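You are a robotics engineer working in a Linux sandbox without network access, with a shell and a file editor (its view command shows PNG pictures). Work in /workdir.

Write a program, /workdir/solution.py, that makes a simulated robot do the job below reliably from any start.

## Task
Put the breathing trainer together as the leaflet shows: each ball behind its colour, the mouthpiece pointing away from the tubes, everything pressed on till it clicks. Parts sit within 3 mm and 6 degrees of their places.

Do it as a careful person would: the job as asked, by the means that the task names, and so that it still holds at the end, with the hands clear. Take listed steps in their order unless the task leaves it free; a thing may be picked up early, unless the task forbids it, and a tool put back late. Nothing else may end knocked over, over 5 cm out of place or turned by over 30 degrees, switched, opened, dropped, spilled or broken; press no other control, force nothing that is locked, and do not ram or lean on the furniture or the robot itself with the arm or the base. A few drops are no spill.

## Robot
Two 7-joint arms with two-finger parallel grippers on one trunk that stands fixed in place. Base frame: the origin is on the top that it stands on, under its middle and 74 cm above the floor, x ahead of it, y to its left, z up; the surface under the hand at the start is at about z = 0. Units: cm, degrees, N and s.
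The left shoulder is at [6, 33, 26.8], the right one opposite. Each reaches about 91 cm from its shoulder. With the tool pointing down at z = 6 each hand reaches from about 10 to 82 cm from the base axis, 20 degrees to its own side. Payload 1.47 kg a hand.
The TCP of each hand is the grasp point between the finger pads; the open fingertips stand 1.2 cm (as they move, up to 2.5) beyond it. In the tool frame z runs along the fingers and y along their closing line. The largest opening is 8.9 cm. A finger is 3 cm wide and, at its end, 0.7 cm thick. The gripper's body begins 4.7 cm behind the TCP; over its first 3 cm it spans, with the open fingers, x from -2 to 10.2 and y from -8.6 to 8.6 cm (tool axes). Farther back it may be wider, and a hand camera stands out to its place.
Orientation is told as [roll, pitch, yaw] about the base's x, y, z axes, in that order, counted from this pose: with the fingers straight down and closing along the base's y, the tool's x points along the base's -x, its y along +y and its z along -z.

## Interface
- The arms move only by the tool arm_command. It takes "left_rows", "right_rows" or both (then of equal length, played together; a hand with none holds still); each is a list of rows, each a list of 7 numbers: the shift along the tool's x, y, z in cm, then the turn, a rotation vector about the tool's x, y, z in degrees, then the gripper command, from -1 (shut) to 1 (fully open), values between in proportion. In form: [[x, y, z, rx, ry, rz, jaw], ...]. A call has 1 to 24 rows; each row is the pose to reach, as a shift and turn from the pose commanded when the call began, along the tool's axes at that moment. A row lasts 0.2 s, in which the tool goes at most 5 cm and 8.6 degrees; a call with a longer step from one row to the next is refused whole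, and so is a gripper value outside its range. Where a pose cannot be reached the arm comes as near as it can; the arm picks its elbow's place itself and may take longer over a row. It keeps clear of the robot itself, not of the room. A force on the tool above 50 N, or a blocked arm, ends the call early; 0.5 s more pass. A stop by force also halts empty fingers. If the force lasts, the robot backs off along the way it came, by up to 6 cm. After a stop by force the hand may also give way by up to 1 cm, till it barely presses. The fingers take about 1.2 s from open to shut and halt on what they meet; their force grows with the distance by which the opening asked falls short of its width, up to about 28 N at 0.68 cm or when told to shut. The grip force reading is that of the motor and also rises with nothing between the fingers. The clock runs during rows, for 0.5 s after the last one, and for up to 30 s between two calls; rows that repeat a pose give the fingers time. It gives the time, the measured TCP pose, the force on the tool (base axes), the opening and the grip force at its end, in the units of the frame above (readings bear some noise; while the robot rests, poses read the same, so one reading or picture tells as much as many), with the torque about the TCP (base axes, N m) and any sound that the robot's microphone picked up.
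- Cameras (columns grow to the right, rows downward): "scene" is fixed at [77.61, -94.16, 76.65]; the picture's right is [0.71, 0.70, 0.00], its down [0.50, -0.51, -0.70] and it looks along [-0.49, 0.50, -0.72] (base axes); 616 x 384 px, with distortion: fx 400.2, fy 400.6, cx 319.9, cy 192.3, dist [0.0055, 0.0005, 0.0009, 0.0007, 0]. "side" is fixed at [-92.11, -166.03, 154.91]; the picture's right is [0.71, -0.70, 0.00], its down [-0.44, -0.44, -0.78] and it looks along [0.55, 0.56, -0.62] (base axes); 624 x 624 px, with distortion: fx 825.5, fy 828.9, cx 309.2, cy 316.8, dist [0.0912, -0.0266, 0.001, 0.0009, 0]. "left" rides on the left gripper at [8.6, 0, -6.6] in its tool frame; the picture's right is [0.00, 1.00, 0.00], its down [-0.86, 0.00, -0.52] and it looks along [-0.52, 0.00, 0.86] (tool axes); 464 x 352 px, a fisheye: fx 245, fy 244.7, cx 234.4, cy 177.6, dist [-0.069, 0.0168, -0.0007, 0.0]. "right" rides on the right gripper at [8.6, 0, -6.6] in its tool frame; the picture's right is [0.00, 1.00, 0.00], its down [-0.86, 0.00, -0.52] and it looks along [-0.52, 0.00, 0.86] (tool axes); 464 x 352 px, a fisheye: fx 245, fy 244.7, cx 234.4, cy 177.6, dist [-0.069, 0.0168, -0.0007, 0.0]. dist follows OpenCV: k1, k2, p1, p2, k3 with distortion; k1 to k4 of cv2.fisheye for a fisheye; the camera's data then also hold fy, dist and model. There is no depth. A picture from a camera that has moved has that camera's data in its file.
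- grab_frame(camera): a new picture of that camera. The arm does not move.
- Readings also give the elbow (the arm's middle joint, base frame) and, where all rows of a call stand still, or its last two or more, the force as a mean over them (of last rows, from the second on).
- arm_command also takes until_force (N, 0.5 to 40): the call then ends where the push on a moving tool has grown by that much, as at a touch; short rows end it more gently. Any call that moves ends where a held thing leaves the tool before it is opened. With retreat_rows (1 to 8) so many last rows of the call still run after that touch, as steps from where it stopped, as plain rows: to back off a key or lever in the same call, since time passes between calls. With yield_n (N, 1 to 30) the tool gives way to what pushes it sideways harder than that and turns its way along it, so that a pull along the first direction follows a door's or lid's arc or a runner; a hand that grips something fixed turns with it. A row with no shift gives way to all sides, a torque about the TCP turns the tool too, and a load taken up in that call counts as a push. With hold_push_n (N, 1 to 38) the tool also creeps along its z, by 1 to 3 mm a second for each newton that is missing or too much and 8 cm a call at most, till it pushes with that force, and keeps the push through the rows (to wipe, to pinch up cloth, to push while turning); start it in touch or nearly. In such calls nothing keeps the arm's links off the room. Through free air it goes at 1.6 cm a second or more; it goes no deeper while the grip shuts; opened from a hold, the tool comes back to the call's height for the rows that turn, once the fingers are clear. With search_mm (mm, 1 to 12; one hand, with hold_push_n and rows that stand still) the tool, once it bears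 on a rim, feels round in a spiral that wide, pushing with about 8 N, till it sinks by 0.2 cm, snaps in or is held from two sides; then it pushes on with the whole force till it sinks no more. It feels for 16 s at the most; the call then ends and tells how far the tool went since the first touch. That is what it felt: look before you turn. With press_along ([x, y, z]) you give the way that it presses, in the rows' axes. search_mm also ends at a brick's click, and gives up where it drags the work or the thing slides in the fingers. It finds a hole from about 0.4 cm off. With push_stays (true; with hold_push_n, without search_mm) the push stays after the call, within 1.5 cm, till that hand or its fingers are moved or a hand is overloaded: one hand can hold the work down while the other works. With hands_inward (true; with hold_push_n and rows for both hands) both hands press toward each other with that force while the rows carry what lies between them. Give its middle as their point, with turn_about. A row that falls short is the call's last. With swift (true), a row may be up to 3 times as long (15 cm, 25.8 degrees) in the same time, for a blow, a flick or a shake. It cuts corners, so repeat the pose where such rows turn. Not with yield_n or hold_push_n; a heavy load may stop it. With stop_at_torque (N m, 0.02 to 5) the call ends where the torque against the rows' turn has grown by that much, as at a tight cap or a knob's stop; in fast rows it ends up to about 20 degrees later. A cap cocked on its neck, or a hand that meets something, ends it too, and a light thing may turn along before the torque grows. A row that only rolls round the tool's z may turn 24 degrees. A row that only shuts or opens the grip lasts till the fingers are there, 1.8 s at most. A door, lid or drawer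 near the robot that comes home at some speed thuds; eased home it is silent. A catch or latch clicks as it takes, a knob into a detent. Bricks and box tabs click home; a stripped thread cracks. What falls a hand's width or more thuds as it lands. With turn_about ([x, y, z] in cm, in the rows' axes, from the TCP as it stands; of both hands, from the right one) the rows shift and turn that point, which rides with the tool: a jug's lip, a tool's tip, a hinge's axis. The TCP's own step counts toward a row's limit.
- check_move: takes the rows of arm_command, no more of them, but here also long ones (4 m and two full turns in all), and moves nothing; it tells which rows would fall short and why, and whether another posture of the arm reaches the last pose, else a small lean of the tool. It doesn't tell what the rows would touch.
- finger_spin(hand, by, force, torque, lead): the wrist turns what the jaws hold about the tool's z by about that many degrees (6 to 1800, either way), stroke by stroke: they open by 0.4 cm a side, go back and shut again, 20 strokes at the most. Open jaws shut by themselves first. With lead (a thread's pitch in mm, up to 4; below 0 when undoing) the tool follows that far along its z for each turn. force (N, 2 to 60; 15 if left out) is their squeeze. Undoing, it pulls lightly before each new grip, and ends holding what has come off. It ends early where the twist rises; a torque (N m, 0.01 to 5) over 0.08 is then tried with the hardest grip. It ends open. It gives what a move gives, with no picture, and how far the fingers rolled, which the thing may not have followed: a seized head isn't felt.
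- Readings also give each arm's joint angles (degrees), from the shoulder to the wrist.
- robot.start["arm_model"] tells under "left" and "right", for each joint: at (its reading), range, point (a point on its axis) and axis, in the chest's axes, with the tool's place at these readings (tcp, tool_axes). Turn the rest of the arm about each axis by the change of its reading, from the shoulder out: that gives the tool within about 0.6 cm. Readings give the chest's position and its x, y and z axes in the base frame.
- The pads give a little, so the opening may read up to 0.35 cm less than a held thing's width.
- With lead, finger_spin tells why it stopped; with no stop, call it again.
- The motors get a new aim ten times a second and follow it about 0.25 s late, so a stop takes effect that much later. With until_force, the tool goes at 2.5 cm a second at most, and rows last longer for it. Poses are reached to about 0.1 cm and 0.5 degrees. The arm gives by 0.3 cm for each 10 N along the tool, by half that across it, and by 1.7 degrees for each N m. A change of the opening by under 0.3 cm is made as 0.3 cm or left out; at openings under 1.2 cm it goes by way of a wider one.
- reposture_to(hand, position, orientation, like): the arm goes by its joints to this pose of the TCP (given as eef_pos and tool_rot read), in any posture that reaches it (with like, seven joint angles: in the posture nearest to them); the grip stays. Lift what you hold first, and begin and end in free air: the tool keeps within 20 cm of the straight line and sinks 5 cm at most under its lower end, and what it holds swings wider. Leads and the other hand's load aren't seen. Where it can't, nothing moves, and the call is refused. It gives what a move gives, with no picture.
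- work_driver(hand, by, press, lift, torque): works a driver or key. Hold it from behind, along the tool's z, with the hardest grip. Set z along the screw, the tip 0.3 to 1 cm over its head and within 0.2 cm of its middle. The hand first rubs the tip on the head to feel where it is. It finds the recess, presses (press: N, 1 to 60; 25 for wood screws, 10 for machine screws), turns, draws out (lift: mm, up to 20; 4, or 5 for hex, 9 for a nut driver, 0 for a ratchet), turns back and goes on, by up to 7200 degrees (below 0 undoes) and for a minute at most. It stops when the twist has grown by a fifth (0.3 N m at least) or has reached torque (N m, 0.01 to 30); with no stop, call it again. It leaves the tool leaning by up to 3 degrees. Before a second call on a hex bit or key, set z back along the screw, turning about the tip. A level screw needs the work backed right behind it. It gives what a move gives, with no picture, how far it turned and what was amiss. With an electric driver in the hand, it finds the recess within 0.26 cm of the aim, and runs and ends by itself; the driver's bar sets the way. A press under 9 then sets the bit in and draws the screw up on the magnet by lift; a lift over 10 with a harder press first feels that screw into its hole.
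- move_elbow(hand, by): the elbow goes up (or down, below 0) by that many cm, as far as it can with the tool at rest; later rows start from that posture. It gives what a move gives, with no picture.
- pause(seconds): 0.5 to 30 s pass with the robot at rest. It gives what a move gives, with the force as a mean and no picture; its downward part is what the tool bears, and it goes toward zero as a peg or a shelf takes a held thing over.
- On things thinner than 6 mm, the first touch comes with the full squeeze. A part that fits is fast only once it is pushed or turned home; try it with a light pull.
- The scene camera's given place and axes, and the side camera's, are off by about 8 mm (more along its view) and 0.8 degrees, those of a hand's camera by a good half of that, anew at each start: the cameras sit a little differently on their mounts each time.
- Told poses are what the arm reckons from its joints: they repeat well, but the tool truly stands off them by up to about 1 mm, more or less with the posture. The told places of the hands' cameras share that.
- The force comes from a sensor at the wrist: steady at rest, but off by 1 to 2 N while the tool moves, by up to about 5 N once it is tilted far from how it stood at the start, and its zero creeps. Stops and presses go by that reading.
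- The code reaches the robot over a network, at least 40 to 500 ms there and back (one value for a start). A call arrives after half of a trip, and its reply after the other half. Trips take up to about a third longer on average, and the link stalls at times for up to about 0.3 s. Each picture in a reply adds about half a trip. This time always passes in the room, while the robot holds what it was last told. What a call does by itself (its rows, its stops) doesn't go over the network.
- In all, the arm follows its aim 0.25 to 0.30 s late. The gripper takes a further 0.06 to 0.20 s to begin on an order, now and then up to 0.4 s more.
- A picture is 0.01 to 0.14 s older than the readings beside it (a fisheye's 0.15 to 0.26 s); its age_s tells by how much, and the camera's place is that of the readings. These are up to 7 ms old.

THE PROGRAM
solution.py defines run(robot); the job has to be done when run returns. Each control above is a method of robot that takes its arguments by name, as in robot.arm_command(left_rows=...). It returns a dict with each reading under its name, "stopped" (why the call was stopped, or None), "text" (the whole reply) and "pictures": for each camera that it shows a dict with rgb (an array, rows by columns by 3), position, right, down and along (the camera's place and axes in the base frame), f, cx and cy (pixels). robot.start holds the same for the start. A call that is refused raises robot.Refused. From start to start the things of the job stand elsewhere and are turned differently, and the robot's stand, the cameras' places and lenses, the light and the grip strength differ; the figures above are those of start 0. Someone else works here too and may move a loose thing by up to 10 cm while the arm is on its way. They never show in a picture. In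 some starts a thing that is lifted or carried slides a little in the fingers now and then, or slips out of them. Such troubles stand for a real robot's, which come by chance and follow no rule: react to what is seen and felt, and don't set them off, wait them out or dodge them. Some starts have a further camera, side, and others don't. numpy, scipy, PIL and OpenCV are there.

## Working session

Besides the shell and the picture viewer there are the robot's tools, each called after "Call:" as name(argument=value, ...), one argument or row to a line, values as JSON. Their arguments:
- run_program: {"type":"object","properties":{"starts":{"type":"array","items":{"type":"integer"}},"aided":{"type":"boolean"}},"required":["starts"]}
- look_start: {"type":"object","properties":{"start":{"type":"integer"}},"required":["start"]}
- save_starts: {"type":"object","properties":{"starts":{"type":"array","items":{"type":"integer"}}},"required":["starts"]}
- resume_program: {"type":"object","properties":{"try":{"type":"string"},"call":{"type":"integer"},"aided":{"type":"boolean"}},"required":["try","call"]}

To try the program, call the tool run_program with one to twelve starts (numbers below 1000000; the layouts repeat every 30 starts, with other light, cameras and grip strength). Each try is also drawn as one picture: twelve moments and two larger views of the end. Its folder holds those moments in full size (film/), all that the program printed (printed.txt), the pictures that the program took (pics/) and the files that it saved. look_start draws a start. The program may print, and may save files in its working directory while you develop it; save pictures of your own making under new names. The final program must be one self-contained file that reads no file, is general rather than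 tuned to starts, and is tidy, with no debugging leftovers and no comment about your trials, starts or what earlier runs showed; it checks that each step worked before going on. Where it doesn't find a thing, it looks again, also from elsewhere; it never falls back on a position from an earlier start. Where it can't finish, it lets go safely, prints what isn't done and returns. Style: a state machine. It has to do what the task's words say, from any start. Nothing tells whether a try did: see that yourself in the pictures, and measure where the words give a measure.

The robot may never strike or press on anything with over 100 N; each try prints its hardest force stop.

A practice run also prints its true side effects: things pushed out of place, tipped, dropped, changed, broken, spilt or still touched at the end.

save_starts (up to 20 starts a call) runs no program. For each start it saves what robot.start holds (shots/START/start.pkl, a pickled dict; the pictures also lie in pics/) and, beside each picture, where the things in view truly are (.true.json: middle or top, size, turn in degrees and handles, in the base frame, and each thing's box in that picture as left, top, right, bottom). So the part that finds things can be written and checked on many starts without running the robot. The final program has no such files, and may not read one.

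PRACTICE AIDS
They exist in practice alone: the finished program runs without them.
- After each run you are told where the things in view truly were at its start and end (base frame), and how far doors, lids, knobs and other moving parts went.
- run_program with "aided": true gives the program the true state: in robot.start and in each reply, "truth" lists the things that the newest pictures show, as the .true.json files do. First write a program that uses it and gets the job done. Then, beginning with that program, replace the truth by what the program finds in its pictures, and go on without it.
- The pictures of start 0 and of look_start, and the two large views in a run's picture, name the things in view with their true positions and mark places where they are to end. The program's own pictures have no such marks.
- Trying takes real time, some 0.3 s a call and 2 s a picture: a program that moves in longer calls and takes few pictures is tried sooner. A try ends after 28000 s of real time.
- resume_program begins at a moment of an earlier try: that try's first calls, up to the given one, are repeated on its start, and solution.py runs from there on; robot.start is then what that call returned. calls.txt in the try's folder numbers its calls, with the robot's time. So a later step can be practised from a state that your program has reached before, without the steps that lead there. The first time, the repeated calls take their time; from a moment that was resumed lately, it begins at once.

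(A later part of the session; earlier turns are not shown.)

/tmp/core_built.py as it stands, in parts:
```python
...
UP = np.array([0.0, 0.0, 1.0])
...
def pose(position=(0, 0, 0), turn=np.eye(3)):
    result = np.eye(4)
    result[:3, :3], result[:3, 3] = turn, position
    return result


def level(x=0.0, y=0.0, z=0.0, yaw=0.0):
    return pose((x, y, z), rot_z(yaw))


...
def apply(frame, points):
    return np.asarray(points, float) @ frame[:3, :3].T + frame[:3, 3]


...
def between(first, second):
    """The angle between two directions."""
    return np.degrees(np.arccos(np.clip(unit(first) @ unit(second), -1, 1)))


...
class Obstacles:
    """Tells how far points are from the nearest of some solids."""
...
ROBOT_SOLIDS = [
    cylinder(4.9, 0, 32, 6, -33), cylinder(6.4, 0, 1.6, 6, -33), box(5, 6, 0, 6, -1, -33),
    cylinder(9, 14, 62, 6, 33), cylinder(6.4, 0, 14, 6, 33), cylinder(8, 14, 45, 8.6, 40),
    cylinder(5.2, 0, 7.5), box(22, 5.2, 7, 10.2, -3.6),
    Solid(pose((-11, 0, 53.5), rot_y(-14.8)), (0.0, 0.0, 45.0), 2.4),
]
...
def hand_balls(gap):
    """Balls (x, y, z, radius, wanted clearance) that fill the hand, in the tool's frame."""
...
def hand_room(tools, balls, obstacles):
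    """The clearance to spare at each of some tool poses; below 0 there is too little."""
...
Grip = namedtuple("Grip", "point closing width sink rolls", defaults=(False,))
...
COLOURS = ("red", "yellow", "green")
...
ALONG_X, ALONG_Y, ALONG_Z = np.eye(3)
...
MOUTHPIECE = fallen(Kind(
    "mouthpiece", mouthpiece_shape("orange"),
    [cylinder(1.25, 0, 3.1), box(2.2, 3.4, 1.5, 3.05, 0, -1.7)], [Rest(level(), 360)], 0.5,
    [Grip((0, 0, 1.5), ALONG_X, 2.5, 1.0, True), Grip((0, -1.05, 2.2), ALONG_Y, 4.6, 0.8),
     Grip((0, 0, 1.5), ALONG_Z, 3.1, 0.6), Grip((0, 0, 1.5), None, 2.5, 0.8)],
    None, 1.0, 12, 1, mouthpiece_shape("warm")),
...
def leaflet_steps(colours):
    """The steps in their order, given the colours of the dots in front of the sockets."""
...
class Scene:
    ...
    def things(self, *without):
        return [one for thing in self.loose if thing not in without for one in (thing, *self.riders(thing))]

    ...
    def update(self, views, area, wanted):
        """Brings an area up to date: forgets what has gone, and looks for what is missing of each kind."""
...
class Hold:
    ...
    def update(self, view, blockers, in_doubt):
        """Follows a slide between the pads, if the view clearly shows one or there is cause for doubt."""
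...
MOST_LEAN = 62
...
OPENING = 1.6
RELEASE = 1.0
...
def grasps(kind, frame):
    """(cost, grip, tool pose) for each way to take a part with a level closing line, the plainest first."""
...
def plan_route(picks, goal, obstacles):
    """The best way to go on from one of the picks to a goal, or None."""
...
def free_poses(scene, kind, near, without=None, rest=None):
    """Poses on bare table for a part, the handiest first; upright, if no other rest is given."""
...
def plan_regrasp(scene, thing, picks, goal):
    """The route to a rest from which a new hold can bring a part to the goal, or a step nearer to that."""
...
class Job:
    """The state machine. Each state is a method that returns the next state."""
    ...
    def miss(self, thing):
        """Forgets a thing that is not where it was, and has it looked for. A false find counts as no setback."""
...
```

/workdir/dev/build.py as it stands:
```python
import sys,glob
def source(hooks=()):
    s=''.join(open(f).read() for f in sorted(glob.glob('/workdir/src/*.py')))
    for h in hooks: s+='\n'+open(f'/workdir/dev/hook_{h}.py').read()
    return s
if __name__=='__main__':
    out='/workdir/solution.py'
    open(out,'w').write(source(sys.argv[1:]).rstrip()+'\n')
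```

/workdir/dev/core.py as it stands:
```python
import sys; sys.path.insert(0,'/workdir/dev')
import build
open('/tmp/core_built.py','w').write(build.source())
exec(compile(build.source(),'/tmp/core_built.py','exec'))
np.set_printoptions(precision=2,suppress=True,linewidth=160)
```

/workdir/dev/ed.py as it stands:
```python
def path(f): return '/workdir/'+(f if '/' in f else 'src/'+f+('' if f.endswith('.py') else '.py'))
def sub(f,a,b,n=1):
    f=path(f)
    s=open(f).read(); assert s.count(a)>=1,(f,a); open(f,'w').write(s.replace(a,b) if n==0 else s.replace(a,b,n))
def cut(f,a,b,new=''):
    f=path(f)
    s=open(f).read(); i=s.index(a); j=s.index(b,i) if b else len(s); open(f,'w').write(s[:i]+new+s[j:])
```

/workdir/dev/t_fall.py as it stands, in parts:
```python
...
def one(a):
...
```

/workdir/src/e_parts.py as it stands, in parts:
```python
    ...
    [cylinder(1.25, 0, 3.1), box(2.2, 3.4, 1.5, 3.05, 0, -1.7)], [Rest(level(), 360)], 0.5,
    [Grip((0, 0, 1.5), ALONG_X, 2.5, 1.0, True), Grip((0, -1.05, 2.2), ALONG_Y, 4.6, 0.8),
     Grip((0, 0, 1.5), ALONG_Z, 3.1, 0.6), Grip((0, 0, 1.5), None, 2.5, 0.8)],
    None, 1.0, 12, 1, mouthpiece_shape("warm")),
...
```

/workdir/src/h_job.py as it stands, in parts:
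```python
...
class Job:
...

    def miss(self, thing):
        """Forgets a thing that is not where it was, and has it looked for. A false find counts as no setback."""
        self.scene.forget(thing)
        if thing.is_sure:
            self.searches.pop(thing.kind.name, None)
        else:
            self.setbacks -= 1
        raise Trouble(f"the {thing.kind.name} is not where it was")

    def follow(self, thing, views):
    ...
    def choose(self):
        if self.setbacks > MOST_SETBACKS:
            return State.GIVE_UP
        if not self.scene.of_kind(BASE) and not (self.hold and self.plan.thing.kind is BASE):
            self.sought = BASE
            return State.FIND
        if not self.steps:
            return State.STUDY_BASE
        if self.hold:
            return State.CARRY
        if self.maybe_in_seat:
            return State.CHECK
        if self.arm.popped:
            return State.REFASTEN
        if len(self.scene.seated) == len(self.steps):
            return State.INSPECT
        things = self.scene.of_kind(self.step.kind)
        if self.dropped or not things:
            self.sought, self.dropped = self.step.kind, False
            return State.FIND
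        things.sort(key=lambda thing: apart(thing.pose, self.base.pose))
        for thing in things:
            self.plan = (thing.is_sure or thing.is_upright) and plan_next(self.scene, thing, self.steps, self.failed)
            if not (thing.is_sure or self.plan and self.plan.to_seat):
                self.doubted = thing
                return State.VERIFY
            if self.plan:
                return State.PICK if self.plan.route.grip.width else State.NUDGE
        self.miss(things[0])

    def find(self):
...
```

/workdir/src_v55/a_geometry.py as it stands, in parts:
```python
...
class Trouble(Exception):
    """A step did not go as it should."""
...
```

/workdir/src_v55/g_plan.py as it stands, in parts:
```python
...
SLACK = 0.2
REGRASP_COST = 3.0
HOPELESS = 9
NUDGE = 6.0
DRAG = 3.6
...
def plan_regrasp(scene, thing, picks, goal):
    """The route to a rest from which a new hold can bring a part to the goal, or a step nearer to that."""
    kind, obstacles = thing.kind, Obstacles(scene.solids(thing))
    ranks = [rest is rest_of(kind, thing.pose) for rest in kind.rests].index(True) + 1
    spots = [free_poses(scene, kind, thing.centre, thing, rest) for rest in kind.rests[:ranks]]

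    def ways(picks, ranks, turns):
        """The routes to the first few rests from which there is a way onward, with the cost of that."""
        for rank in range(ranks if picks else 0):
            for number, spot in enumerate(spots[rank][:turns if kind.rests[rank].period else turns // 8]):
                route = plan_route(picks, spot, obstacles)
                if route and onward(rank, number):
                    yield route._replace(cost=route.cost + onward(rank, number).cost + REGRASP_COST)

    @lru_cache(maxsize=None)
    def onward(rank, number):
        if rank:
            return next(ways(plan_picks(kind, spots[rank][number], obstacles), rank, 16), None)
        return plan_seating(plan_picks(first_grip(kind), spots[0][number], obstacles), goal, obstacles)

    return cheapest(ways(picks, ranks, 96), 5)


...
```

```bash
cd /workdir/dev; cat > t_graph.py <<'E'
from core import *
import sys
def holds(kind):
    H=[]
    for ri,r in enumerate(kind.rests):
        fr=level(30,-45,0,0)@r.pose
        G=grasps(kind,fr); out={}
        for c,g,t in G:
            if hand_room([t],np.vstack([hand_balls(g.width),hand_balls(g.width+OPENING)]),Obstacles(ROBOT_SOLIDS[:1]))[0]<0: continue
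            h=inv(t)@fr
            to=[]
            for rj,r2 in enumerate(kind.rests):
                t2=level(30,-45,0,0)@r2.pose@inv(h)
                if between(t2[:3,2],-UP)<=MOST_LEAN and hand_room([t2],np.vstack([hand_balls(g.width),hand_balls(g.width+RELEASE)]),Obstacles(ROBOT_SOLIDS[:1]))[0]>=0 and rj!=ri: to.append((rj,int(between(t2[:3,2],-UP))))
            lean=int(round(between(t[:3,2],-UP)))
            out.setdefault((g.width,g.closing is None),[]).append((lean,to))
        print(kind.name,'rest',ri,'centre z %.2f'%apply(fr,kind.shape[0].centre)[2])
        for k,v in out.items():
            print('   ',k,len(v),sorted({(l,j,l2) for l,to in v for j,l2 in to if j<ri or ri==0 and 0})[:14])
for sink in (0.6,0.8):
    g=list(MOUTHPIECE.grips); g[1]=g[1]._replace(sink=sink); print('sink',sink); holds(MOUTHPIECE._replace(grips=g))
E
python3 t_graph.py
```

```text
sink 0.6
mouthpiece rest 0 centre z 2.33
    (2.5, False) 34 []
    (4.6, False) 62 []
    (2.5, True) 192 []
mouthpiece rest 1 centre z 2.56
    (2.5, False) 50 [(0, 0, 41), (11, 0, 30), (31, 0, 10), (40, 0, 1), (52, 0, 11), (58, 0, 17)]
    (2.5, True) 54 [(0, 0, 41), (11, 0, 30), (11, 0, 52), (22, 0, 19), (31, 0, 10), (40, 0, 1), (52, 0, 11), (58, 0, 17)]
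mouthpiece rest 2 centre z 1.22
    (4.6, False) 42 [(40, 0, 54), (52, 0, 42), (58, 0, 36)]
    (3.1, False) 46 []
mouthpiece rest 3 centre z 1.22
    (4.6, False) 42 [(40, 0, 54), (52, 0, 42), (58, 0, 36)]
    (3.1, False) 46 []
mouthpiece rest 4 centre z 0.93
    (4.6, False) 30 [(0, 2, 54), (52, 2, 2), (58, 2, 4)]
mouthpiece rest 5 centre z 0.93
    (4.6, False) 30 [(0, 3, 54), (52, 3, 2), (58, 3, 4), (58, 4, 6)]
mouthpiece rest 6 centre z 0.75
    (2.5, False) 50 []
    (4.6, False) 10 [(11, 4, 43), (11, 5, 43)]
    (2.5, True) 240 []
sink 0.8
mouthpiece rest 0 centre z 2.33
    (2.5, False) 34 []
    (4.6, False) 58 []
    (2.5, True) 192 []
mouthpiece rest 1 centre z 2.56
    (2.5, False) 50 [(0, 0, 41), (11, 0, 30), (31, 0, 10), (40, 0, 1), (52, 0, 11), (58, 0, 17)]
    (2.5, True) 54 [(0, 0, 41), (11, 0, 30), (11, 0, 52), (22, 0, 19), (31, 0, 10), (40, 0, 1), (52, 0, 11), (58, 0, 17)]
mouthpiece rest 2 centre z 1.22
    (4.6, False) 30 [(58, 0, 36)]
    (3.1, False) 46 []
mouthpiece rest 3 centre z 1.22
    (4.6, False) 30 [(58, 0, 36)]
    (3.1, False) 46 []
mouthpiece rest 4 centre z 0.93
    (4.6, False) 6 []
mouthpiece rest 5 centre z 0.93
    (4.6, False) 6 []
mouthpiece rest 6 centre z 0.75
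    (2.5, False) 50 []
    (2.5, True) 240 []
```

```bash
cd /workdir/dev; cat /tmp/v.py; python3 /tmp/v.py 058_start322 678 686; cat ../src/f_scene.py | sed -n 1,373p | grep -n "def \|class "
```

```text
import sys; sys.path.insert(0,'/workdir/dev')
from vis import *
V=views_of(sys.argv[1]); ns=[n for n in V if int(sys.argv[2])<=n<=int(sys.argv[3])]
ims=[]
for n in ns:
    im=V[n].picture['rgb'].copy(); cv2.putText(im,str(n),(5,20),0,.7,(255,255,0),2); ims.append(im)
mont(ims,3,'/tmp/m.png'); print(ns)
[680, 683, 686]
20:def around(point, reach):
24:def colour_cast(views):
36:def bare_table(grid, views):
55:def stands(grid, bare):
76:def tipped_from(rest, kind, frame):
82:def rest_of(kind, frame):
86:def settled(kind, frame):
93:class Thing:
94:    def __init__(self, kind, frame):
100:    def centre(self):
104:    def is_upright(self):
107:    def count_in(self, things):
112:def bodies_of(things):
116:class Scene:
119:    def __init__(self):
129:    def of_kind(self, kind):
132:    def riders(self, thing):
135:    def things(self, *without):
138:    def solids_of_things(self, *without):
143:    def solids(self, *without):
146:    def overhead(self):
150:    def blockers(self, *without):
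153:    def supposing(self, thing, frame):
159:    def add(self, thing):
164:    def take(self, thing):
171:    def forget(self, thing):
180:    def clearance(self, without):
185:    def map_table(self, views):
189:    def fit(self, thing, views, spans):
207:    def track(self, thing, views):
219:    def has_room(self, thing):
226:    def propped(self, thing):
236:    def on_pegs(self, views):
241:    def spot(self, kind, views, area):
259:    def spot_stuck(self, step, views):
271:    def study(self, thing, views):
285:    def update(self, views, area, wanted):
297:    def shows_in_seat(self, step, views):
309:def merit(fit):
313:def standing(fit):
318:def believable(kind, fit, strictness=1.0):
322:class Hold:
328:    def __init__(self, route, frame, view, blockers):
337:    def _match(self, view, blockers):
346:    def _fit(self, view, blockers, freedom, slide=np.eye(4), spans=(6, 3, 2)):
355:    def update(self, view, blockers, in_doubt):
```

```bash
cd /workdir/dev; cp -r ../src ../src_v58; python3 - <<'E'
from ed import *
sub('e_parts','''    [Grip((0, 0, 1.5), ALONG_X, 2.5, 1.0, True), Grip((0, -1.05, 2.2), ALONG_Y, 4.6, 0.8),
''','''    [Grip((0, 0, 1.5), ALONG_X, 2.5, 1.0, True), *(Grip((0, -1.05, 2.2), ALONG_Y, 4.6, sink) for sink in (0.8, 0.6)),
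''')
E
timeout 560 python3 t_fall.py 3 0 8; grep -c "closed 4\.[3-7]" ../runs/058*/log.txt
```

```text
mouthpiece r0 s26 (30,-63) 2s m0(0>0)
mouthpiece r0 s7 (20,-10) 1s m0(11>11)
mouthpiece r0 s18 (18,-37) 2s m0(31>31)
mouthpiece r1 s29 (36,-63) 2s m0(40>1)
mouthpiece r1 s10 (31,-66) 2s m0(31>10)
mouthpiece r1 s21 (19,-63) 2s m0(31>10)
mouthpiece r2 s2 (15,-26) 10s m2(31>31) m0(58>36)
mouthpiece r2 s13 (26,-57) 6s m2(11>11) m0(52>42)
mouthpiece r2 s24 (27,-42) 7s m2(11>11) m0(52>42)
mouthpiece r3 s5 (18,-48) 2s m0(40>54)
mouthpiece r3 s16 (22,-76) 2s m0(58>36)
mouthpiece r3 s27 (18,-77) 2s m0(52>42)
mouthpiece r4 s8 (27,-58) 7s m4(0>0) m2(52>2) m0(52>42)
mouthpiece r4 s19 (20,-53) 21s b0(0>0) m4(0>0) m2(58>4) m0(40>54)
mouthpiece r4 s0 (23,-76) 6s m2(52>2) m0(58>36)
mouthpiece r5 s11 (31,-60) 4s m3(52>2) m0(58>36)
mouthpiece r5 s22 (19,-37) 16s m5(31>31) m3(52>2) m0(40>54)
mouthpiece r5 s3 (25,-69) 7s m5(0>0) m3(52>2) m0(58>36)
mouthpiece r6 s14 (24,-71) 12s m4(11>43) m2(0>54) m0(52>42)
mouthpiece r6 s25 (32,-60) 16s m4(11>43) m2(0>54) m0(52>42)
mouthpiece r6 s6 (28,-64) 14s m4(11>43) m2(0>54) m0(40>54)
../runs/058_start304/log.txt:0
../runs/058_start305/log.txt:1
../runs/058_start307/log.txt:1
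../runs/058_start310/log.txt:0
../runs/058_start319/log.txt:2
../runs/058_start322/log.txt:1
../runs/058_start323/log.txt:2
../runs/058_start324/log.txt:6
```

```bash
cd /workdir; for f in $(grep -l "plan None" runs/04[0-9]*/log.txt runs/05*/log.txt); do echo $f $(grep -c "plan None" $f) $(grep -A1 "plan None" $f | grep -c "not where") $(tail -1 $f | cut -c1-60); done; cd dev; cat > t_budget.py <<'E'
import t_fall, sys, time
from t_fall import *
import core
G=plan_regrasp.__globals__
_pp=G['plan_picks']; _pr=G['plan_regrasp']; cnt=[0]; rec=[]
def pp(kind,*a,**k):
    if len(kind.grips)>1: cnt[0]+=1
    return _pp(kind,*a,**k)
def pr(*a):
    cnt[0]=0; t=time.time(); r=_pr(*a); rec.append('%d/%.0fs%s'%(cnt[0],time.time()-t,'' if r else '!')); return r
G['plan_picks']=pp; G['plan_regrasp']=pr
def two(a):
    rec.clear(); s=one(a); return s+' | '+' '.join(rec)
if __name__=='__main__':
    st=leaflet_steps(COLOURS); n=int(sys.argv[1]); o=int(sys.argv[2]); jobs=[((7*ki+3*ri+11*k+o)%30,ki,ri) for ki in map(int,sys.argv[3:] or (1,6,7,8)) for ri in range(1,len(st[ki].kind.rests)) for k in range(n)]
    for l in Pool(2).imap(two,jobs): print(l,flush=True)
E
timeout 570 python3 t_budget.py 2 5 | cut -c1-170
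```

```text
runs/042_start225/log.txt 1 0 inseat mouthpiece True 0.87/141 [0.02 0.01 0.04 -0.01 -0.
runs/048_start264/log.txt 15 15 GIVE_UP call 427 t None cpu 130
runs/058_start322/log.txt 12 12 GIVE_UP call 851 t None cpu 14644
tube r1 s15 (24,-6) 19s t0(52>38) | 0/13s
tube r1 s26 (24,-39) 26s b0(0>0) t0(40>50) | 0/9s 0/9s
cover r1 s20 (29,-64) 1s c0(52>38) | 0/0s
cover r1 s1 (35,-45) 1s c0(52>38) | 0/0s
cover r2 s23 (19,-61) 3s b0(0>0) c0(58>32) | 0/0s 0/0s
cover r2 s4 (30,-61) 1s c0(58>32) | 0/0s
cover r3 s26 (35,-68) 8s b0(0>0) c2(40>50) c0(40>50) | 5/3s 5/3s 0/0s
cover r3 s7 (40,-22) 6s c1(40>50) c0(52>38) | 9/5s 0/0s
cover r4 s29 (36,-48) 6s c1(40>50) c0(52>38) | 7/4s 0/0s
cover r4 s10 (41,-62) 6s c1(40>50) c0(52>38) | 8/5s 0/0s
cover r5 s2 (31,-24) 8s c1(31>59) c0(58>32) | 13/6s 0/0s
cover r5 s13 (34,-74) 4s c1(31>59) c0(52>38) | 5/3s 0/0s
filter r1 s27 (3,-60) 10s f0(0>55) | 0/8s
filter r1 s8 (18,-65) 12s f0(22>33) | 0/10s
filter r2 s0 (17,-54) 16s f1(40>31) f0(31>24) | 0/4s 0/10s
filter r2 s11 (18,-57) 17s f1(11>61) f0(22>33) | 0/5s 0/10s
filter r3 s3 (42,-47) 20s f2(31>23) f1(40>31) f0(40>15) | 0/6s 0/4s 0/8s
filter r3 s14 (28,-40) 21s f2(40>14) f1(40>31) f0(31>24) | 0/5s 0/4s 0/10s
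filter r4 s6 (11,-42) 17s f4(31>31) f2(40>12) f1(11>61) f0(11>44) | 0/0s! 0/0s! 0/4s 0/3s 0/7s
filter r4 s17 (1,-58) 15s f1(0>35) f0(11>44) | 0/4s 0/9s
mouthpiece r1 s4 (24,-62) 2s m0(31>10) | 0/1s
mouthpiece r1 s15 (17,-33) 3s m1(31>31) m0(31>10) | 0/0s! 0/0s! 0/1s
mouthpiece r2 s7 (16,-12) 12s m2(0>0) m0(52>42) | 44/10s 0/1s
mouthpiece r2 s18 (32,-26) 8s m2(0>0) m0(58>36) | 18/6s 0/1s
mouthpiece r3 s10 (27,-54) 5s m3(0>0) m0(58>36) | 6/3s 0/1s
mouthpiece r3 s21 (26,-53) 2s m0(58>36) | 0/1s
mouthpiece r4 s13 (33,-65) 13s m4(0>0) m2(52>2) m0(52>42) | 26/6s 16/5s 0/1s
mouthpiece r4 s24 (26,-52) 6s m2(0>54) m0(40>54) | 10/4s 0/1s
mouthpiece r5 s16 (19,-65) 6s m3(52>2) m0(52>42) | 10/4s 0/1s
mouthpiece r5 s27 (22,-73) 6s m3(0>54) m0(58>36) | 10/4s 0/1s
mouthpiece r6 s19 (16,-49) 28s b0(0>0) m5(11>43) m4(58>6) m2(52>2) m0(58>36) | 42/9s 42/9s 19/4s 8/3s 0/1s
mouthpiece r6 s0 (23,-62) 12s m4(11>43) m2(0>54) m0(52>42) | 6/4s 17/6s 0/1s
```

```bash
cd /workdir/dev; sed -n 1,22p ../src/a_geometry.py; python3 - <<'E'
from ed import *
sub('g_plan','''REGRASP_COST = 3.0
''','''REGRASP_COST = 3.0
MOST_ROUTES = 3000
''')
sub('g_plan','''    spots = [free_poses(scene, kind, thing.centre, thing, rest) for rest in kind.rests[:ranks]]
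''','''    spots = [free_poses(scene, kind, thing.centre, thing, rest) for rest in kind.rests[:ranks]]
    effort = iter(range(MOST_ROUTES))
''')
sub('g_plan','''            for number, spot in enumerate(spots[rank][:turns if kind.rests[rank].period else turns // 8]):
                route = plan_route(picks, spot, obstacles)
''','''            for number, spot, _ in zip(range(turns if kind.rests[rank].period else turns // 8), spots[rank], effort):
                route = plan_route(picks, spot, obstacles)
''')
sub('h_job','''    def miss(self, thing):
        """Forgets a thing that is not where it was, and has it looked for. A false find counts as no setback."""
''','''    def miss(self, thing, complaint="is not where it was"):
        """Forgets a thing, and so has it looked for afresh. A false find counts as no setback."""
''')
sub('h_job','''        raise Trouble(f"the {thing.kind.name} is not where it was")
''','''        raise Trouble(f"the {thing.kind.name} {complaint}")
''')
sub('h_job','''        self.miss(things[0])
''','''        self.setbacks += 2
        self.miss(things[0], "cannot be got at")
''')
E
cat > t_hopeless.py <<'E'
from t_fall import *
G=plan_regrasp.__globals__
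g=MOUTHPIECE.grips; del g[2]
print(one((22,8,4))); print(one((22,8,6)))
E
timeout 570 python3 t_hopeless.py
```

```text
"""Puts the breathing trainer together with the right arm and its hand camera.

Lengths are in cm, angles in degrees, forces in N. A pose is a 4 x 4 matrix.
"""
import re
from collections import namedtuple
from contextlib import suppress
from copy import copy
from enum import Enum, auto
from functools import lru_cache
from itertools import compress, islice, permutations, product

import cv2
import numpy as np
from numpy.linalg import inv, norm
from scipy import ndimage
from scipy.spatial import ConvexHull
from scipy.spatial.transform import Rotation


class Trouble(Exception):
    """A step did not go as it should."""
```

```bash
cd /workdir/dev; cat > t_hopeless.py <<'E'
from t_fall import *
G=plan_regrasp.__globals__
g=MOUTHPIECE.grips; del g[2]
_pr=G['plan_regrasp']; _pp=G['plan_picks']; _ro=G['plan_route']; T={}
def timed(n,f):
    def h(*a,**k):
        t=time.time(); r=f(*a,**k); c=T.setdefault(n,[0,0]); c[0]+=1; c[1]+=time.time()-t; return r
    return h
G['plan_picks']=timed('picks',_pp); G['plan_route']=timed('route',_ro)
def pr(*a):
    T.clear(); t=time.time(); r=_pr(*a); print('%.0f'%(time.time()-t),r is not None,len(a[2]),T,flush=True); return r
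G['plan_regrasp']=pr
print(one((22,8,int(sys.argv[1]))),flush=True)
E
(timeout 200 python3 t_hopeless.py 4 > /tmp/h4.txt &  timeout 200 python3 t_hopeless.py 6 > /tmp/h6.txt; wait); cat /tmp/h4.txt /tmp/h6.txt
```

```text
2 False 6 {'route': [3000, 0.9650430679321289], 'picks': [41, 0.8291075229644775]}
2 False 6 {'route': [3000, 0.9641740322113037], 'picks': [41, 0.7944271564483643]}
2 False 6 {'route': [3000, 0.9354016780853271], 'picks': [41, 0.770129919052124]}
2 False 6 {'route': [3000, 0.9013626575469971], 'picks': [41, 0.7613339424133301]}
2 False 6 {'route': [3000, 0.9160470962524414], 'picks': [41, 0.7522594928741455]}
2 False 6 {'route': [3000, 1.0208981037139893], 'picks': [41, 0.8045387268066406]}
2 False 6 {'route': [3000, 0.8895153999328613], 'picks': [41, 0.730130672454834]}
2 False 6 {'route': [3000, 0.9184534549713135], 'picks': [41, 0.7712838649749756]}
2 False 6 {'route': [3000, 0.9709031581878662], 'picks': [41, 0.7992496490478516]}
2 False 6 {'route': [3000, 0.9807705879211426], 'picks': [41, 0.7995800971984863]}
2 False 6 {'route': [3000, 0.9516584873199463], 'picks': [41, 0.7986559867858887]}
2 False 6 {'route': [3000, 0.9420566558837891], 'picks': [41, 0.7883529663085938]}
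2 False 6 {'route': [3000, 0.9054961204528809], 'picks': [41, 0.7765936851501465]}
2 False 6 {'route': [3000, 0.986285924911499], 'picks': [41, 0.8001000881195068]}
0 False 0 {}
0 False 0 {}
mouthpiece r4 s22 (35,-40) 29s m4(11>11) m4(22>22) NONE
36 False 77 {'route': [3000, 20.085771560668945], 'picks': [25, 15.187731266021729]}
34 False 77 {'route': [3000, 19.78412652015686], 'picks': [25, 14.479312896728516]}
34 False 77 {'route': [3000, 19.42731022834778], 'picks': [25, 14.340893507003784]}
36 False 77 {'route': [3000, 20.22472310066223], 'picks': [25, 15.139679431915283]}
41 False 77 {'route': [3000, 23.2187922000885], 'picks': [25, 17.68194031715393]}
```

```bash
cd /workdir/dev; cat hook_assume.py; sed -n '/^653\b/,/^660\b/p' ../runs/058_start322/calls.txt | cut -c1-150 | head; head -3 ../runs/058_start322/calls.txt; timeout 400 python3 t_fall.py 1 9 8
```

```text
# practice only: resumes with the first steps taken as done
SEATED=0
_study=Job.study_base
def study_and_assume(s):
    r=_study(s); s.scene.seated=s.steps[:SEATED]; return r
Job.study_base=study_and_assume
_run=run
def run(robot):
    if 'right' not in robot.start.get('pictures',{}):
        r=robot.pause(seconds=1); robot.start.update(r); robot.start['pictures']=robot.grab_frame(camera='right')['pictures']
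    _run(robot)
653 1108.4 s arm_command
654 1111.2 s reposture_to
655 1112.3 s pause
656 1112.4 s grab_frame
657 1115.3 s reposture_to
658 1116.5 s pause
659 1116.5 s grab_frame
660 1121.8 s reposture_to
1 1.4 s arm_command
2 3.1 s arm_command
3 6.6 s reposture_to
mouthpiece r0 s5 (21,-37) 3s m0(31>31)
mouthpiece r1 s8 (25,-69) 3s m0(40>1)
mouthpiece r2 s11 (31,-58) 9s m2(0>0) m0(58>36)
mouthpiece r3 s14 (14,-63) 7s m3(0>0) m0(58>36)
mouthpiece r4 s17 (5,-78) 7s m2(52>2) m0(58>36)
mouthpiece r5 s20 (26,-65) 8s m3(52>2) m0(40>54)
mouthpiece r6 s23 (32,-54) 18s m4(11>43) m2(58>4) m0(58>36)
```

```bash
cd /workdir; sed -i 's/^SEATED=0/SEATED=8/' dev/hook_assume.py; python3 dev/build.py log assume
```

```text
(no output)
```

Call:
resume_program(
  try="058_start322",
  call=659,
)

```text
start 322: the program ran to its end; ended at 1588 s after 311 calls; force stops 0; side effects: none; picture: runs/059_start322/film.png
truly, at the start (base frame, cm): trainer base middle [31.6, -23.4, 6.9], turned -99.0 degrees; red ball middle [10.2, -8.6, 1.7], turned 169.0 degrees; yellow ball middle [8.3, 3.9, 1.7], turned -67.0 degrees; green ball middle [10.9, -1.2, 1.7], turned -174.0 degrees; clear tube middle [18.2, 5.7, 6.4], turned -174.0 degrees; clear tube middle [18.8, -0.3, 6.4], turned -174.0 degrees; clear tube middle [19.5, -6.3, 6.4], turned -174.0 degrees; trainer cover middle [35.2, -43.0, 0.9], turned 102.0 degrees; air filter middle [18.5, -15.5, 1.9], turned 174.0 degrees; mouthpiece middle [19.0, -49.6, 1.2], turned -156.0 degrees; leaflet middle [52.1, -32.4, 13.3], turned -90.0 degrees; filter holder middle [22.0, -39.0, 0.5], turned -90.0 degrees; blue lead middle [33.5, 14.7, 0.2]; peg drainer middle [14.9, -0.7, 1.0], turned -84.0 degrees; blue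 plug middle [18.7, 12.4, 0.6], turned -90.0 degrees; red lead middle [33.4, 23.7, 0.2]
truly, at the end (base frame, cm): trainer base middle [29.9, -24.5, 6.9], turned 1.0 degrees; red ball middle [24.9, -22.1, 2.7], turned 16.0 degrees; yellow ball middle [28.7, -22.0, 2.7], turned 7.0 degrees; green ball middle [32.5, -22.0, 2.7], turned 163.0 degrees; clear tube middle [32.5, -22.0, 7.4], turned -179.0 degrees; clear tube middle [28.7, -22.1, 7.4], turned 135.0 degrees; clear tube middle [24.9, -22.1, 7.4], turned 42.0 degrees; trainer cover middle [29.8, -22.1, 13.4], turned 1.0 degrees; air filter middle [34.7, -27.4, 3.5], turned -34.0 degrees; mouthpiece middle [29.6, -57.2, 1.5], turned 21.0 degrees; red lead middle [33.4, 23.7, 0.2]; blue lead middle [33.5, 14.7, 0.2]; red plug middle [18.7, 26.0, 0.6], turned -90.0 degrees; red plug middle [18.7, 21.4, 0.6], turned -90.0 degrees; pad board middle [25.5, 41.0, 1.4], turned -90.0 degrees; blue plug middle [18.7, 17.0, 0.6], turned -90.0 degrees
study_base: the base is not where it was
study_base: the base is not where it was
find: the base is nowhere to be seen
study_base: the base is not where it was
study_base: the base is not where it was
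find: the base is nowhere to be seen
study_base: the base is not where it was
study_base: the base is not where it was
find: the base is nowhere to be seen
Not done: everything
```

```bash
cd /workdir; grep -v "^RECOVER\|^CHOOSE" runs/059_start322/log.txt | head -14 | cut -c1-200; cat > dev/hook_assume.py <<'E'
# practice only: resumes with the first steps taken as done
SEATED=8
_study=Job.study_base; _bel=believable
def study_and_assume(s):
    globals()['believable']=lambda k,f,st=1.0:_bel(k,f,min(st,1.0))
    try: r=_study(s)
    finally: globals()['believable']=_bel
    s.scene.seated=s.steps[:SEATED]; return r
Job.study_base=study_and_assume
_run=run
def run(robot):
    if 'right' not in robot.start.get('pictures',{}):
        r=robot.pause(seconds=1); robot.start.update(r); robot.start['pictures']=robot.grab_frame(camera='right')['pictures']
    _run(robot)
E
python3 dev/build.py log assume
```

```text
PREPARE call 0 t 1116.5 cpu 1
SURVEY call 5 t 1126.5 cpu 1
   leaflet ['[41.25 -33.00 0.00]', '[45.75 35.25 0.00]'] []
   spot base 6 views [0.14 0.14 0.14 0.13 0.12]  []
FIND call 23 t None cpu 3
   spot base 6 views [0.15 0.14 0.14 0.13 0.12]  []
   spot base 1 views [0.01 0.00 0.00 0.00 -0.00]  []
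   spot base 1 views []  []
   spot base 1 views [0.00 0.00 0.00 0.00 0.00]  []
   spot base 1 views [0.73 0.44 0.20 0.15 0.11]  ['at [29.13 -25.26 6.85]']
STUDY_BASE call 53 t None cpu 6
   !! Trouble the base is not where it was | call 65 tool [28.99 -19.90 29.51] gap 8.88 None None
FIND call 65 t None cpu 7
   spot base 1 views [0.04 0.03]  []
```

Call:
resume_program(
  try="058_start322",
  call=659,
)

```text
start 322: the program ran to its end; ended at 1618 s after 338 calls; force stops 0; side effects: none; picture: runs/060_start322/film.png
truly, at the start (base frame, cm): trainer base middle [31.6, -23.4, 6.9], turned -99.0 degrees; red ball middle [10.2, -8.6, 1.7], turned 169.0 degrees; yellow ball middle [8.3, 3.9, 1.7], turned -67.0 degrees; green ball middle [10.9, -1.2, 1.7], turned -174.0 degrees; clear tube middle [18.2, 5.7, 6.4], turned -174.0 degrees; clear tube middle [18.8, -0.3, 6.4], turned -174.0 degrees; clear tube middle [19.5, -6.3, 6.4], turned -174.0 degrees; trainer cover middle [35.2, -43.0, 0.9], turned 102.0 degrees; air filter middle [18.5, -15.5, 1.9], turned 174.0 degrees; mouthpiece middle [19.0, -49.6, 1.2], turned -156.0 degrees; leaflet middle [52.1, -32.4, 13.3], turned -90.0 degrees; filter holder middle [22.0, -39.0, 0.5], turned -90.0 degrees; blue lead middle [33.5, 14.7, 0.2]; peg drainer middle [14.9, -0.7, 1.0], turned -84.0 degrees; blue plug middle [18.7, 12.4, 0.6], turned -90.0 degrees; red lead middle [33.4, 23.7, 0.2]
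truly, at the end (base frame, cm): trainer base middle [29.9, -24.5, 6.9], turned 1.0 degrees; red ball middle [24.9, -22.1, 2.7], turned 16.0 degrees; yellow ball middle [28.7, -22.0, 2.7], turned 7.0 degrees; green ball middle [32.5, -22.0, 2.7], turned 163.0 degrees; clear tube middle [32.5, -22.0, 7.4], turned -179.0 degrees; clear tube middle [28.7, -22.1, 7.4], turned 135.0 degrees; clear tube middle [24.9, -22.1, 7.4], turned 42.0 degrees; trainer cover middle [29.8, -22.1, 13.4], turned 1.0 degrees; air filter middle [34.7, -27.4, 3.5], turned -34.0 degrees; mouthpiece middle [29.6, -57.2, 1.5], turned 21.0 degrees; blue plug middle [18.7, 17.0, 0.6], turned -90.0 degrees; red plug middle [18.7, 21.4, 0.6], turned -90.0 degrees; blue plug middle [18.7, 12.4, 0.6], turned -90.0 degrees; red plug middle [18.7, 26.0, 0.6], turned -90.0 degrees; peg drainer middle [14.9, -0.8, 1.0], turned -84.0 degrees; blue lead middle [33.5, 14.7, 0.2]
study_base: the base is not where it was
study_base: the base is not where it was
find: the base is nowhere to be seen
study_base: the base is not where it was
study_base: the base is not where it was
find: the base is nowhere to be seen
study_base: the base is not where it was
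study_base: the base is not where it was
find: the base is nowhere to be seen
Not done: everything
```

```bash
cd /workdir; sed -n 76,373p src/f_scene.py
```

```text
def tipped_from(rest, kind, frame):
    """About how far a pose is tipped from a rest, in radians."""
    axes = slice(2 if kind.form else 0, 3)
    return norm(rest.pose[2, axes] - frame[2, axes])


def rest_of(kind, frame):
    return min(kind.rests, key=lambda rest: tipped_from(rest, kind, frame))


def settled(kind, frame):
    """A pose, moved up or down to rest on the nearest floor."""
    floors = FLOORS[:1] if kind is BASE or kind is TRAY else FLOORS
    gaps = floors + apply(rest_of(kind, frame).pose, kind.shape[0].centre)[2] - apply(frame, kind.shape[0].centre)[2]
    return shifted(frame, UP * gaps[np.argmin(abs(gaps))])


class Thing:
    def __init__(self, kind, frame):
        self.kind, self.pose = kind, frame
        self.is_sure = False
        self.is_stuck = False

    @property
    def centre(self):
        return apply(self.pose, self.kind.shape[0].centre)

    @property
    def is_upright(self):
        return not self.is_stuck and rest_of(self.kind, self.pose) is self.kind.rests[0]

    def count_in(self, things):
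        """How many of some things are of this one's kind and at its place."""
        return sum(other.kind is self.kind and norm(other.centre - self.centre) < 3.3 for other in things)


def bodies_of(things):
    return [pair for thing in things if thing.kind is not TRAY for pair in bodies_at(thing.pose, thing.kind.shape)]


class Scene:
    """Where things are, as far as that is known. Seated parts ride on the base."""

    def __init__(self):
        self.grid = Grid(*TABLE_AREA, 0.75)
        self.bare = np.zeros(self.grid.x.shape, bool)
        self.stands = UNKNOWN_STANDS
        self.loose = []
        self.seated = []
        self.pegs = []
        self.last_seen = {}
        self.mirages = []

    def of_kind(self, kind):
        return [thing for thing in self.loose if thing.kind is kind]

    def riders(self, thing):
        return [Thing(step.kind, thing.pose @ step.seat) for step in self.seated if thing.kind is BASE]

    def things(self, *without):
        return [one for thing in self.loose if thing not in without for one in (thing, *self.riders(thing))]

    def solids_of_things(self, *without):
        things = self.things(*without)
        pegs = self.pegs if any(thing.kind is TRAY for thing in things) else []
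        return pegs + [solid for thing in things for solid in put(thing.pose, thing.kind.solids)]

    def solids(self, *without):
        return ROBOT_SOLIDS + self.stands + self.solids_of_things(*without)

    def overhead(self):
        """The obstacles for moves that pass over everything on the table, wherever it may be by now."""
        return Obstacles(ROBOT_SOLIDS + self.stands + [box(300, 300, -5, TALLEST)])

    def blockers(self, *without):
        return bodies_of(self.things(*without))

    def supposing(self, thing, frame):
        """The scene as it would be with a thing at another pose."""
        scene = copy(self)
        scene.loose = [Thing(one.kind, frame) if one is thing else one for one in self.loose]
        return scene

    def add(self, thing):
        """Notes a thing; the table under it counts as bare for when it has gone."""
        self.loose.append(thing)
        self.bare |= Obstacles(put(thing.pose, thing.kind.solids)).distance(self.grid.points(0.5)) < 2.5

    def take(self, thing):
        """Notes that a thing is in the hand. A tube that stood on the tray leaves its peg bare."""
        self.loose.remove(thing)
        if thing.kind is TUBE and thing.is_upright and thing.pose[2, 3] > TRAY_TOP / 2:
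            self.pegs += put(thing.pose, [cylinder(1.2, 0, 1.4)])
        thing.is_stuck = False

    def forget(self, thing):
        self.loose.remove(thing)
        if thing.kind is TRAY:
            self.pegs = []
        if thing.is_sure or thing.kind.name not in self.last_seen:
            self.last_seen[thing.kind.name] = thing.centre
        if not thing.is_sure:
            self.mirages.append(thing)

    def clearance(self, without):
        """For each cell: how far it is from anything that stands on the table, and from the table's edge."""
        to_unknown = ndimage.distance_transform_edt(np.pad(self.bare, 1))[1:-1, 1:-1] * self.grid.cell
        return np.minimum(to_unknown, Obstacles(self.solids(without)).distance(self.grid.points(0.5)))

    def map_table(self, views):
        self.bare |= bare_table(self.grid, views)
        self.stands = stands(self.grid, self.bare)

    def fit(self, thing, views, spans):
        """Fits a thing to the views nearest to it; it may shift on its floor and turn about the vertical.

        Two or more views also tell which floor that is, and how far a fallen thing is tipped.
        """
        kind, rest = thing.kind, rest_of(thing.kind, thing.pose)
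        shape, spins = rest.shape or kind.shape, (1, 1, 1, 1, 1, rest.period > 0)
        nearest = sorted(views, key=lambda view: apart(view.camera, thing.pose))[:3]
        blockers = bodies_of(self.things(thing) + self.riders(thing))
        if len(views) == 1 and kind is not BASE:
            return fit_shape(shape, thing.pose, nearest, ON_FLOOR * spins, blockers, spans)
        freedom = NEAR_FLOOR * spins if thing.is_upright else TIPPED
        free = fit_shape(shape, thing.pose, nearest, freedom, blockers, spans)
        if thing.is_stuck or tipped_from(rest, kind, free.pose) > 0.1 or not believable(kind, free, 0.6):
            return free
        resting = fit_shape(shape, settled(kind, free.pose), nearest, ON_FLOOR * spins, blockers, spans[-2:])
        return free._replace(pose=resting.pose)

    def track(self, thing, views):
        """Corrects a thing's pose by the views; False if the last of them should show it there and does not."""
        fit = self.fit(thing, views[-1:], (10, 5, 2))
        if not believable(thing.kind, fit, 0.85):
            shows_faintly = believable(thing.kind, fit, 0.65) and apart(fit.pose, thing.pose) < 0.5
            return thing.is_sure and (shows_faintly or fit.seen < LEAST_SEEN)
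        if len(views) > 1:
            joint = self.fit(thing, views, (6, 3, 2))
            fit = joint if joint.score > 0.75 * fit.score else fit
        thing.pose, thing.is_sure = fit.pose, True
        return True

    def has_room(self, thing):
        """Whether a thing can be at its pose without reaching into another or lying under a stand."""
        others = Obstacles(ROBOT_SOLIDS + self.solids_of_things(*self.of_kind(TRAY)))
        outer = skin(put(thing.pose, thing.kind.solids))
        inner = outer + (thing.centre - outer) * 0.2
        return others.distance(inner).min() > -0.2 and np.median(Obstacles(self.stands).distance(inner)) > -0.5

    def propped(self, thing):
        """The thing, raised and tipped lengthwise just enough to lie on the low things under it."""
        low = Obstacles([box(300, 300, -5, 0), *(solid for solid in self.solids_of_things() if solid.frame[2, 3] < 2)])
        points = skin(put(thing.pose, thing.kind.solids))
        across = np.cross(UP, np.linalg.svd((points - thing.centre) * (1, 1, 0))[2][0])
        moves = (pose(thing.centre + UP * rise, rot_vector(across * tip)) @ pose(-thing.centre)
                 for rise, tip in product(np.arange(0, 2.4, 0.15), sorted(range(-24, 25, 2), key=abs)))
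        clear = (move for move in moves if low.distance(apply(move, points)).min() > -0.15)
        return Thing(thing.kind, next(clear, np.eye(4)) @ thing.pose)

    def on_pegs(self, views):
        """Fits of a tube on each place where the tray may have a peg, by the view that shows it best."""
        tubes = [Thing(TUBE, tray.pose @ level(*peg, TRAY_TOP)) for tray in self.of_kind(TRAY) for peg in PEG_PLACES]
        return [max((self.fit(tube, [view], (6, 4, 2)) for view in views), key=merit) for tube in tubes]

    def spot(self, kind, views, area):
        """The things of a kind that the views show and that are not noted yet, the likeliest first."""
        fits = [self.fit(Thing(kind, guess), views, (6, 4, 2)) for rest in kind.rests for floor in rest.floors
                for guess in likely_poses(rest.shape or kind.shape, rest, floor, views, self.blockers(), area)]
        likely = [Thing(kind, fit.pose) for fit in fits if believable(kind, fit, 0.6)]
        lying = [thing for thing in likely if kind is COVER or not thing.is_upright]
        fits += [self.fit(self.propped(thing), views, (8, 4, 2)) for thing in lying if not self.has_room(thing)]
        fits = (self.on_pegs(views) if kind is TUBE else []) + sorted(fits, key=standing, reverse=True)
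        found = []
        for fit in fits:
            thing = Thing(kind, fit.pose)
            if not thing.count_in(self.things() + found) and self.has_room(thing):
                if believable(kind, fit):
                    found.append(thing)
                elif believable(kind, fit, 0.6) and kind is not TUBE:
                    self.last_seen.setdefault(kind.name, thing.centre)
        return [thing for thing in found if thing.count_in(self.mirages) < 2]

    def spot_stuck(self, step, views):
        """Notes a step's part if the views show it at its seat, straight or askew."""
        kind, blockers = step.kind, self.blockers()
        mouth = self.of_kind(BASE)[0].pose @ shifted(step.seat, UP * kind.entry / 2)
        fit = max((fit_shape(kind.shape, mouth @ pose(turn=rot_vector(turn)), views,
                             TIPPED * (1, 1, 1, 1, 1, not kind.form), blockers, (12, 8, 4, 2)) for turn in ASKEW),
                  key=merit)
        thing = Thing(kind, fit.pose)
        if believable(kind, fit, 1.3) and apart(fit.pose, mouth) < 1.5 and not thing.count_in(self.things()):
            thing.is_sure = thing.is_stuck = True
            self.add(thing)

    def study(self, thing, views):
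        """Finds out afresh how a thing lies; False if the views do not show it at about its place."""
        kind = thing.kind
        self.loose.remove(thing)
        guesses = [level(*thing.centre[:2], floor, yaw) @ rest.pose
                   for rest in kind.rests for floor in rest.floors for yaw in range(0, rest.period or 1, 30)]
        guesses += [thing.pose, *(other.pose for other in self.spot(kind, views, around(thing.centre, 5)))]
        fits = [self.fit(Thing(kind, guess), views, (12, 8, 4, 2)) for guess in guesses]
        fits = [fit for fit in fits if believable(kind, fit) and thing.count_in([Thing(kind, fit.pose)])]
        self.loose.append(thing)
        if fits:
            thing.pose, thing.is_sure = max(fits, key=standing).pose, True
        return bool(fits)

    def update(self, views, area, wanted):
        """Brings an area up to date: forgets what has gone, and looks for what is missing of each kind."""
        for kind, count in wanted if views else ():
            for thing in self.of_kind(kind):
                if (area[0] < thing.centre[:2]).all() and (thing.centre[:2] < area[1]).all():
                    fit = self.fit(thing, views, (6, 4, 2))
                    if fit.seen > 1.5 * LEAST_SEEN and fit.score < kind.least_score / 2:
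                        self.forget(thing)
            missing = count - len(self.of_kind(kind))
            for thing in self.spot(kind, views, area)[:missing] if missing > 0 else ():
                self.add(thing)

    def shows_in_seat(self, step, views):
        """Whether the views show a step's part in its seat, straight and the right way round."""
        kind, seat = step.kind, self.of_kind(BASE)[0].pose @ step.seat
        if kind.form == "ball":
            points = apply(seat, np.vstack([circle(0.3, 0.3), circle(0.6, 0.3)]))
            return any(np.median(read(view.channel("paint"), view.pixels(points))) > BALL_PAINT for view in views)
        blockers = [pair for pair in self.blockers() if not np.allclose(pair[0], seat)]
        fit = fit_shape(kind.shape, seat, views, (0.2, 0.2, 0.3, 2, 2, 0 if kind.form else 4), blockers, (5, 3, 2))
        miss = step_between(seat, fit.pose)
        return believable(kind, fit, 0.75) and norm(miss[:2]) < 0.5 and norm(miss[3:]) < 6


def merit(fit):
    return fit.score if fit.seen >= LEAST_SEEN else 0.0


def standing(fit):
    """Of two ways that a thing may lie, the one that explains more of what is seen stands higher."""
    return merit(fit) * (2 + fit.cues)


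def believable(kind, fit, strictness=1.0):
    return merit(fit) > kind.least_score * strictness


class Hold:
    """How a part sits in the fingers: its pose in the tool's frame.

    The camera sees it a little off that pose. This bias is learnt from a first view, before the part is lifted.
    """

    def __init__(self, route, frame, view, blockers):
        self.kind, self.grip, self.pose, self.bias = route.kind, route.grip, frame, np.eye(4)
        self.shape = self.kind.held_shape or self.kind.shape
        first = self._fit(view, blockers, (0.3, 0.2, 0.3, 1, 1, 0 if self.kind.form else 1))
        self.first_score, self.was_seen = first.score, believable(self.kind, first)
        if self.was_seen:
            self.bias = first.pose @ inv(frame)
        self.first_match = self._match(view, blockers) or 1.0

    def _match(self, view, blockers):
        """The share of the part's edges that are still in their place in the picture; None if they are hidden."""
        frame, hits = view.tool @ self.bias @ self.pose, []
        for piece in self.shape[:1] if self.kind is TUBE else self.shape:
            _, pixels, normals = edge_samples(piece, self.shape, frame, view, blockers)
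            if piece.channel and len(pixels):
                hits += list(abs(edge_offsets(view, piece, pixels, normals, 3)) < 1.2)
        return np.mean(hits) if len(hits) > 10 else None

    def _fit(self, view, blockers, freedom, slide=np.eye(4), spans=(6, 3, 2)):
        middle = view.tool @ pose(apply(self.bias @ self.pose, self.grip.point))
        guess = middle @ slide @ inv(middle) @ view.tool @ self.bias @ self.pose
        pivot = middle @ pose(turn=rot_y(bearing(self.pose[(2, 0), 2])))
        turns = self.kind.form != "ball"
        fit = fit_shape(self.shape, guess, [view], np.multiply(freedom, (1, 1, 1, turns, turns, turns)),
                        blockers, spans, pivot)
        return fit._replace(pose=inv(view.tool) @ fit.pose)

    def update(self, view, blockers, in_doubt):
        """Follows a slide between the pads, if the view clearly shows one or there is cause for doubt."""
        match = self._match(view, blockers)
        if match is None or not in_doubt and match > self.first_match * (0.4 if self.kind is TUBE else 0.8):
            return
        least_slide = 0.15 if match > self.first_match * 0.4 else 0.05
        freedom = (0.15, 0, 0.15, 0, 1.5, 3 * self.grip.rolls)
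        best = self._fit(view, blockers, freedom, spans=(10, 5, 2))
        if best.seen >= LEAST_SEEN and best.score < 0.7 * self.first_score:
            for far, tip in product((0, -0.5, 0.5, -1, 1, -1.5, 1.5), (0, -10, 10, -22, 22)):
                fit = self._fit(view, blockers, freedom, pose(far * ACROSS_SIGHT, rot_y(tip)), (10, 5, 2))
                if believable(self.kind, fit) and fit.score > max(best.score + 0.05, 0.8 * self.first_score):
                    best = fit
        frame, marks = inv(self.bias) @ best.pose, [(0, 0, 0), self.grip.point, self.shape[-1].centre]
        slide = norm(apply(frame, marks) - apply(self.pose, marks), axis=1).max()
        if believable(self.kind, best) and slide > least_slide:
            self.pose = frame
```

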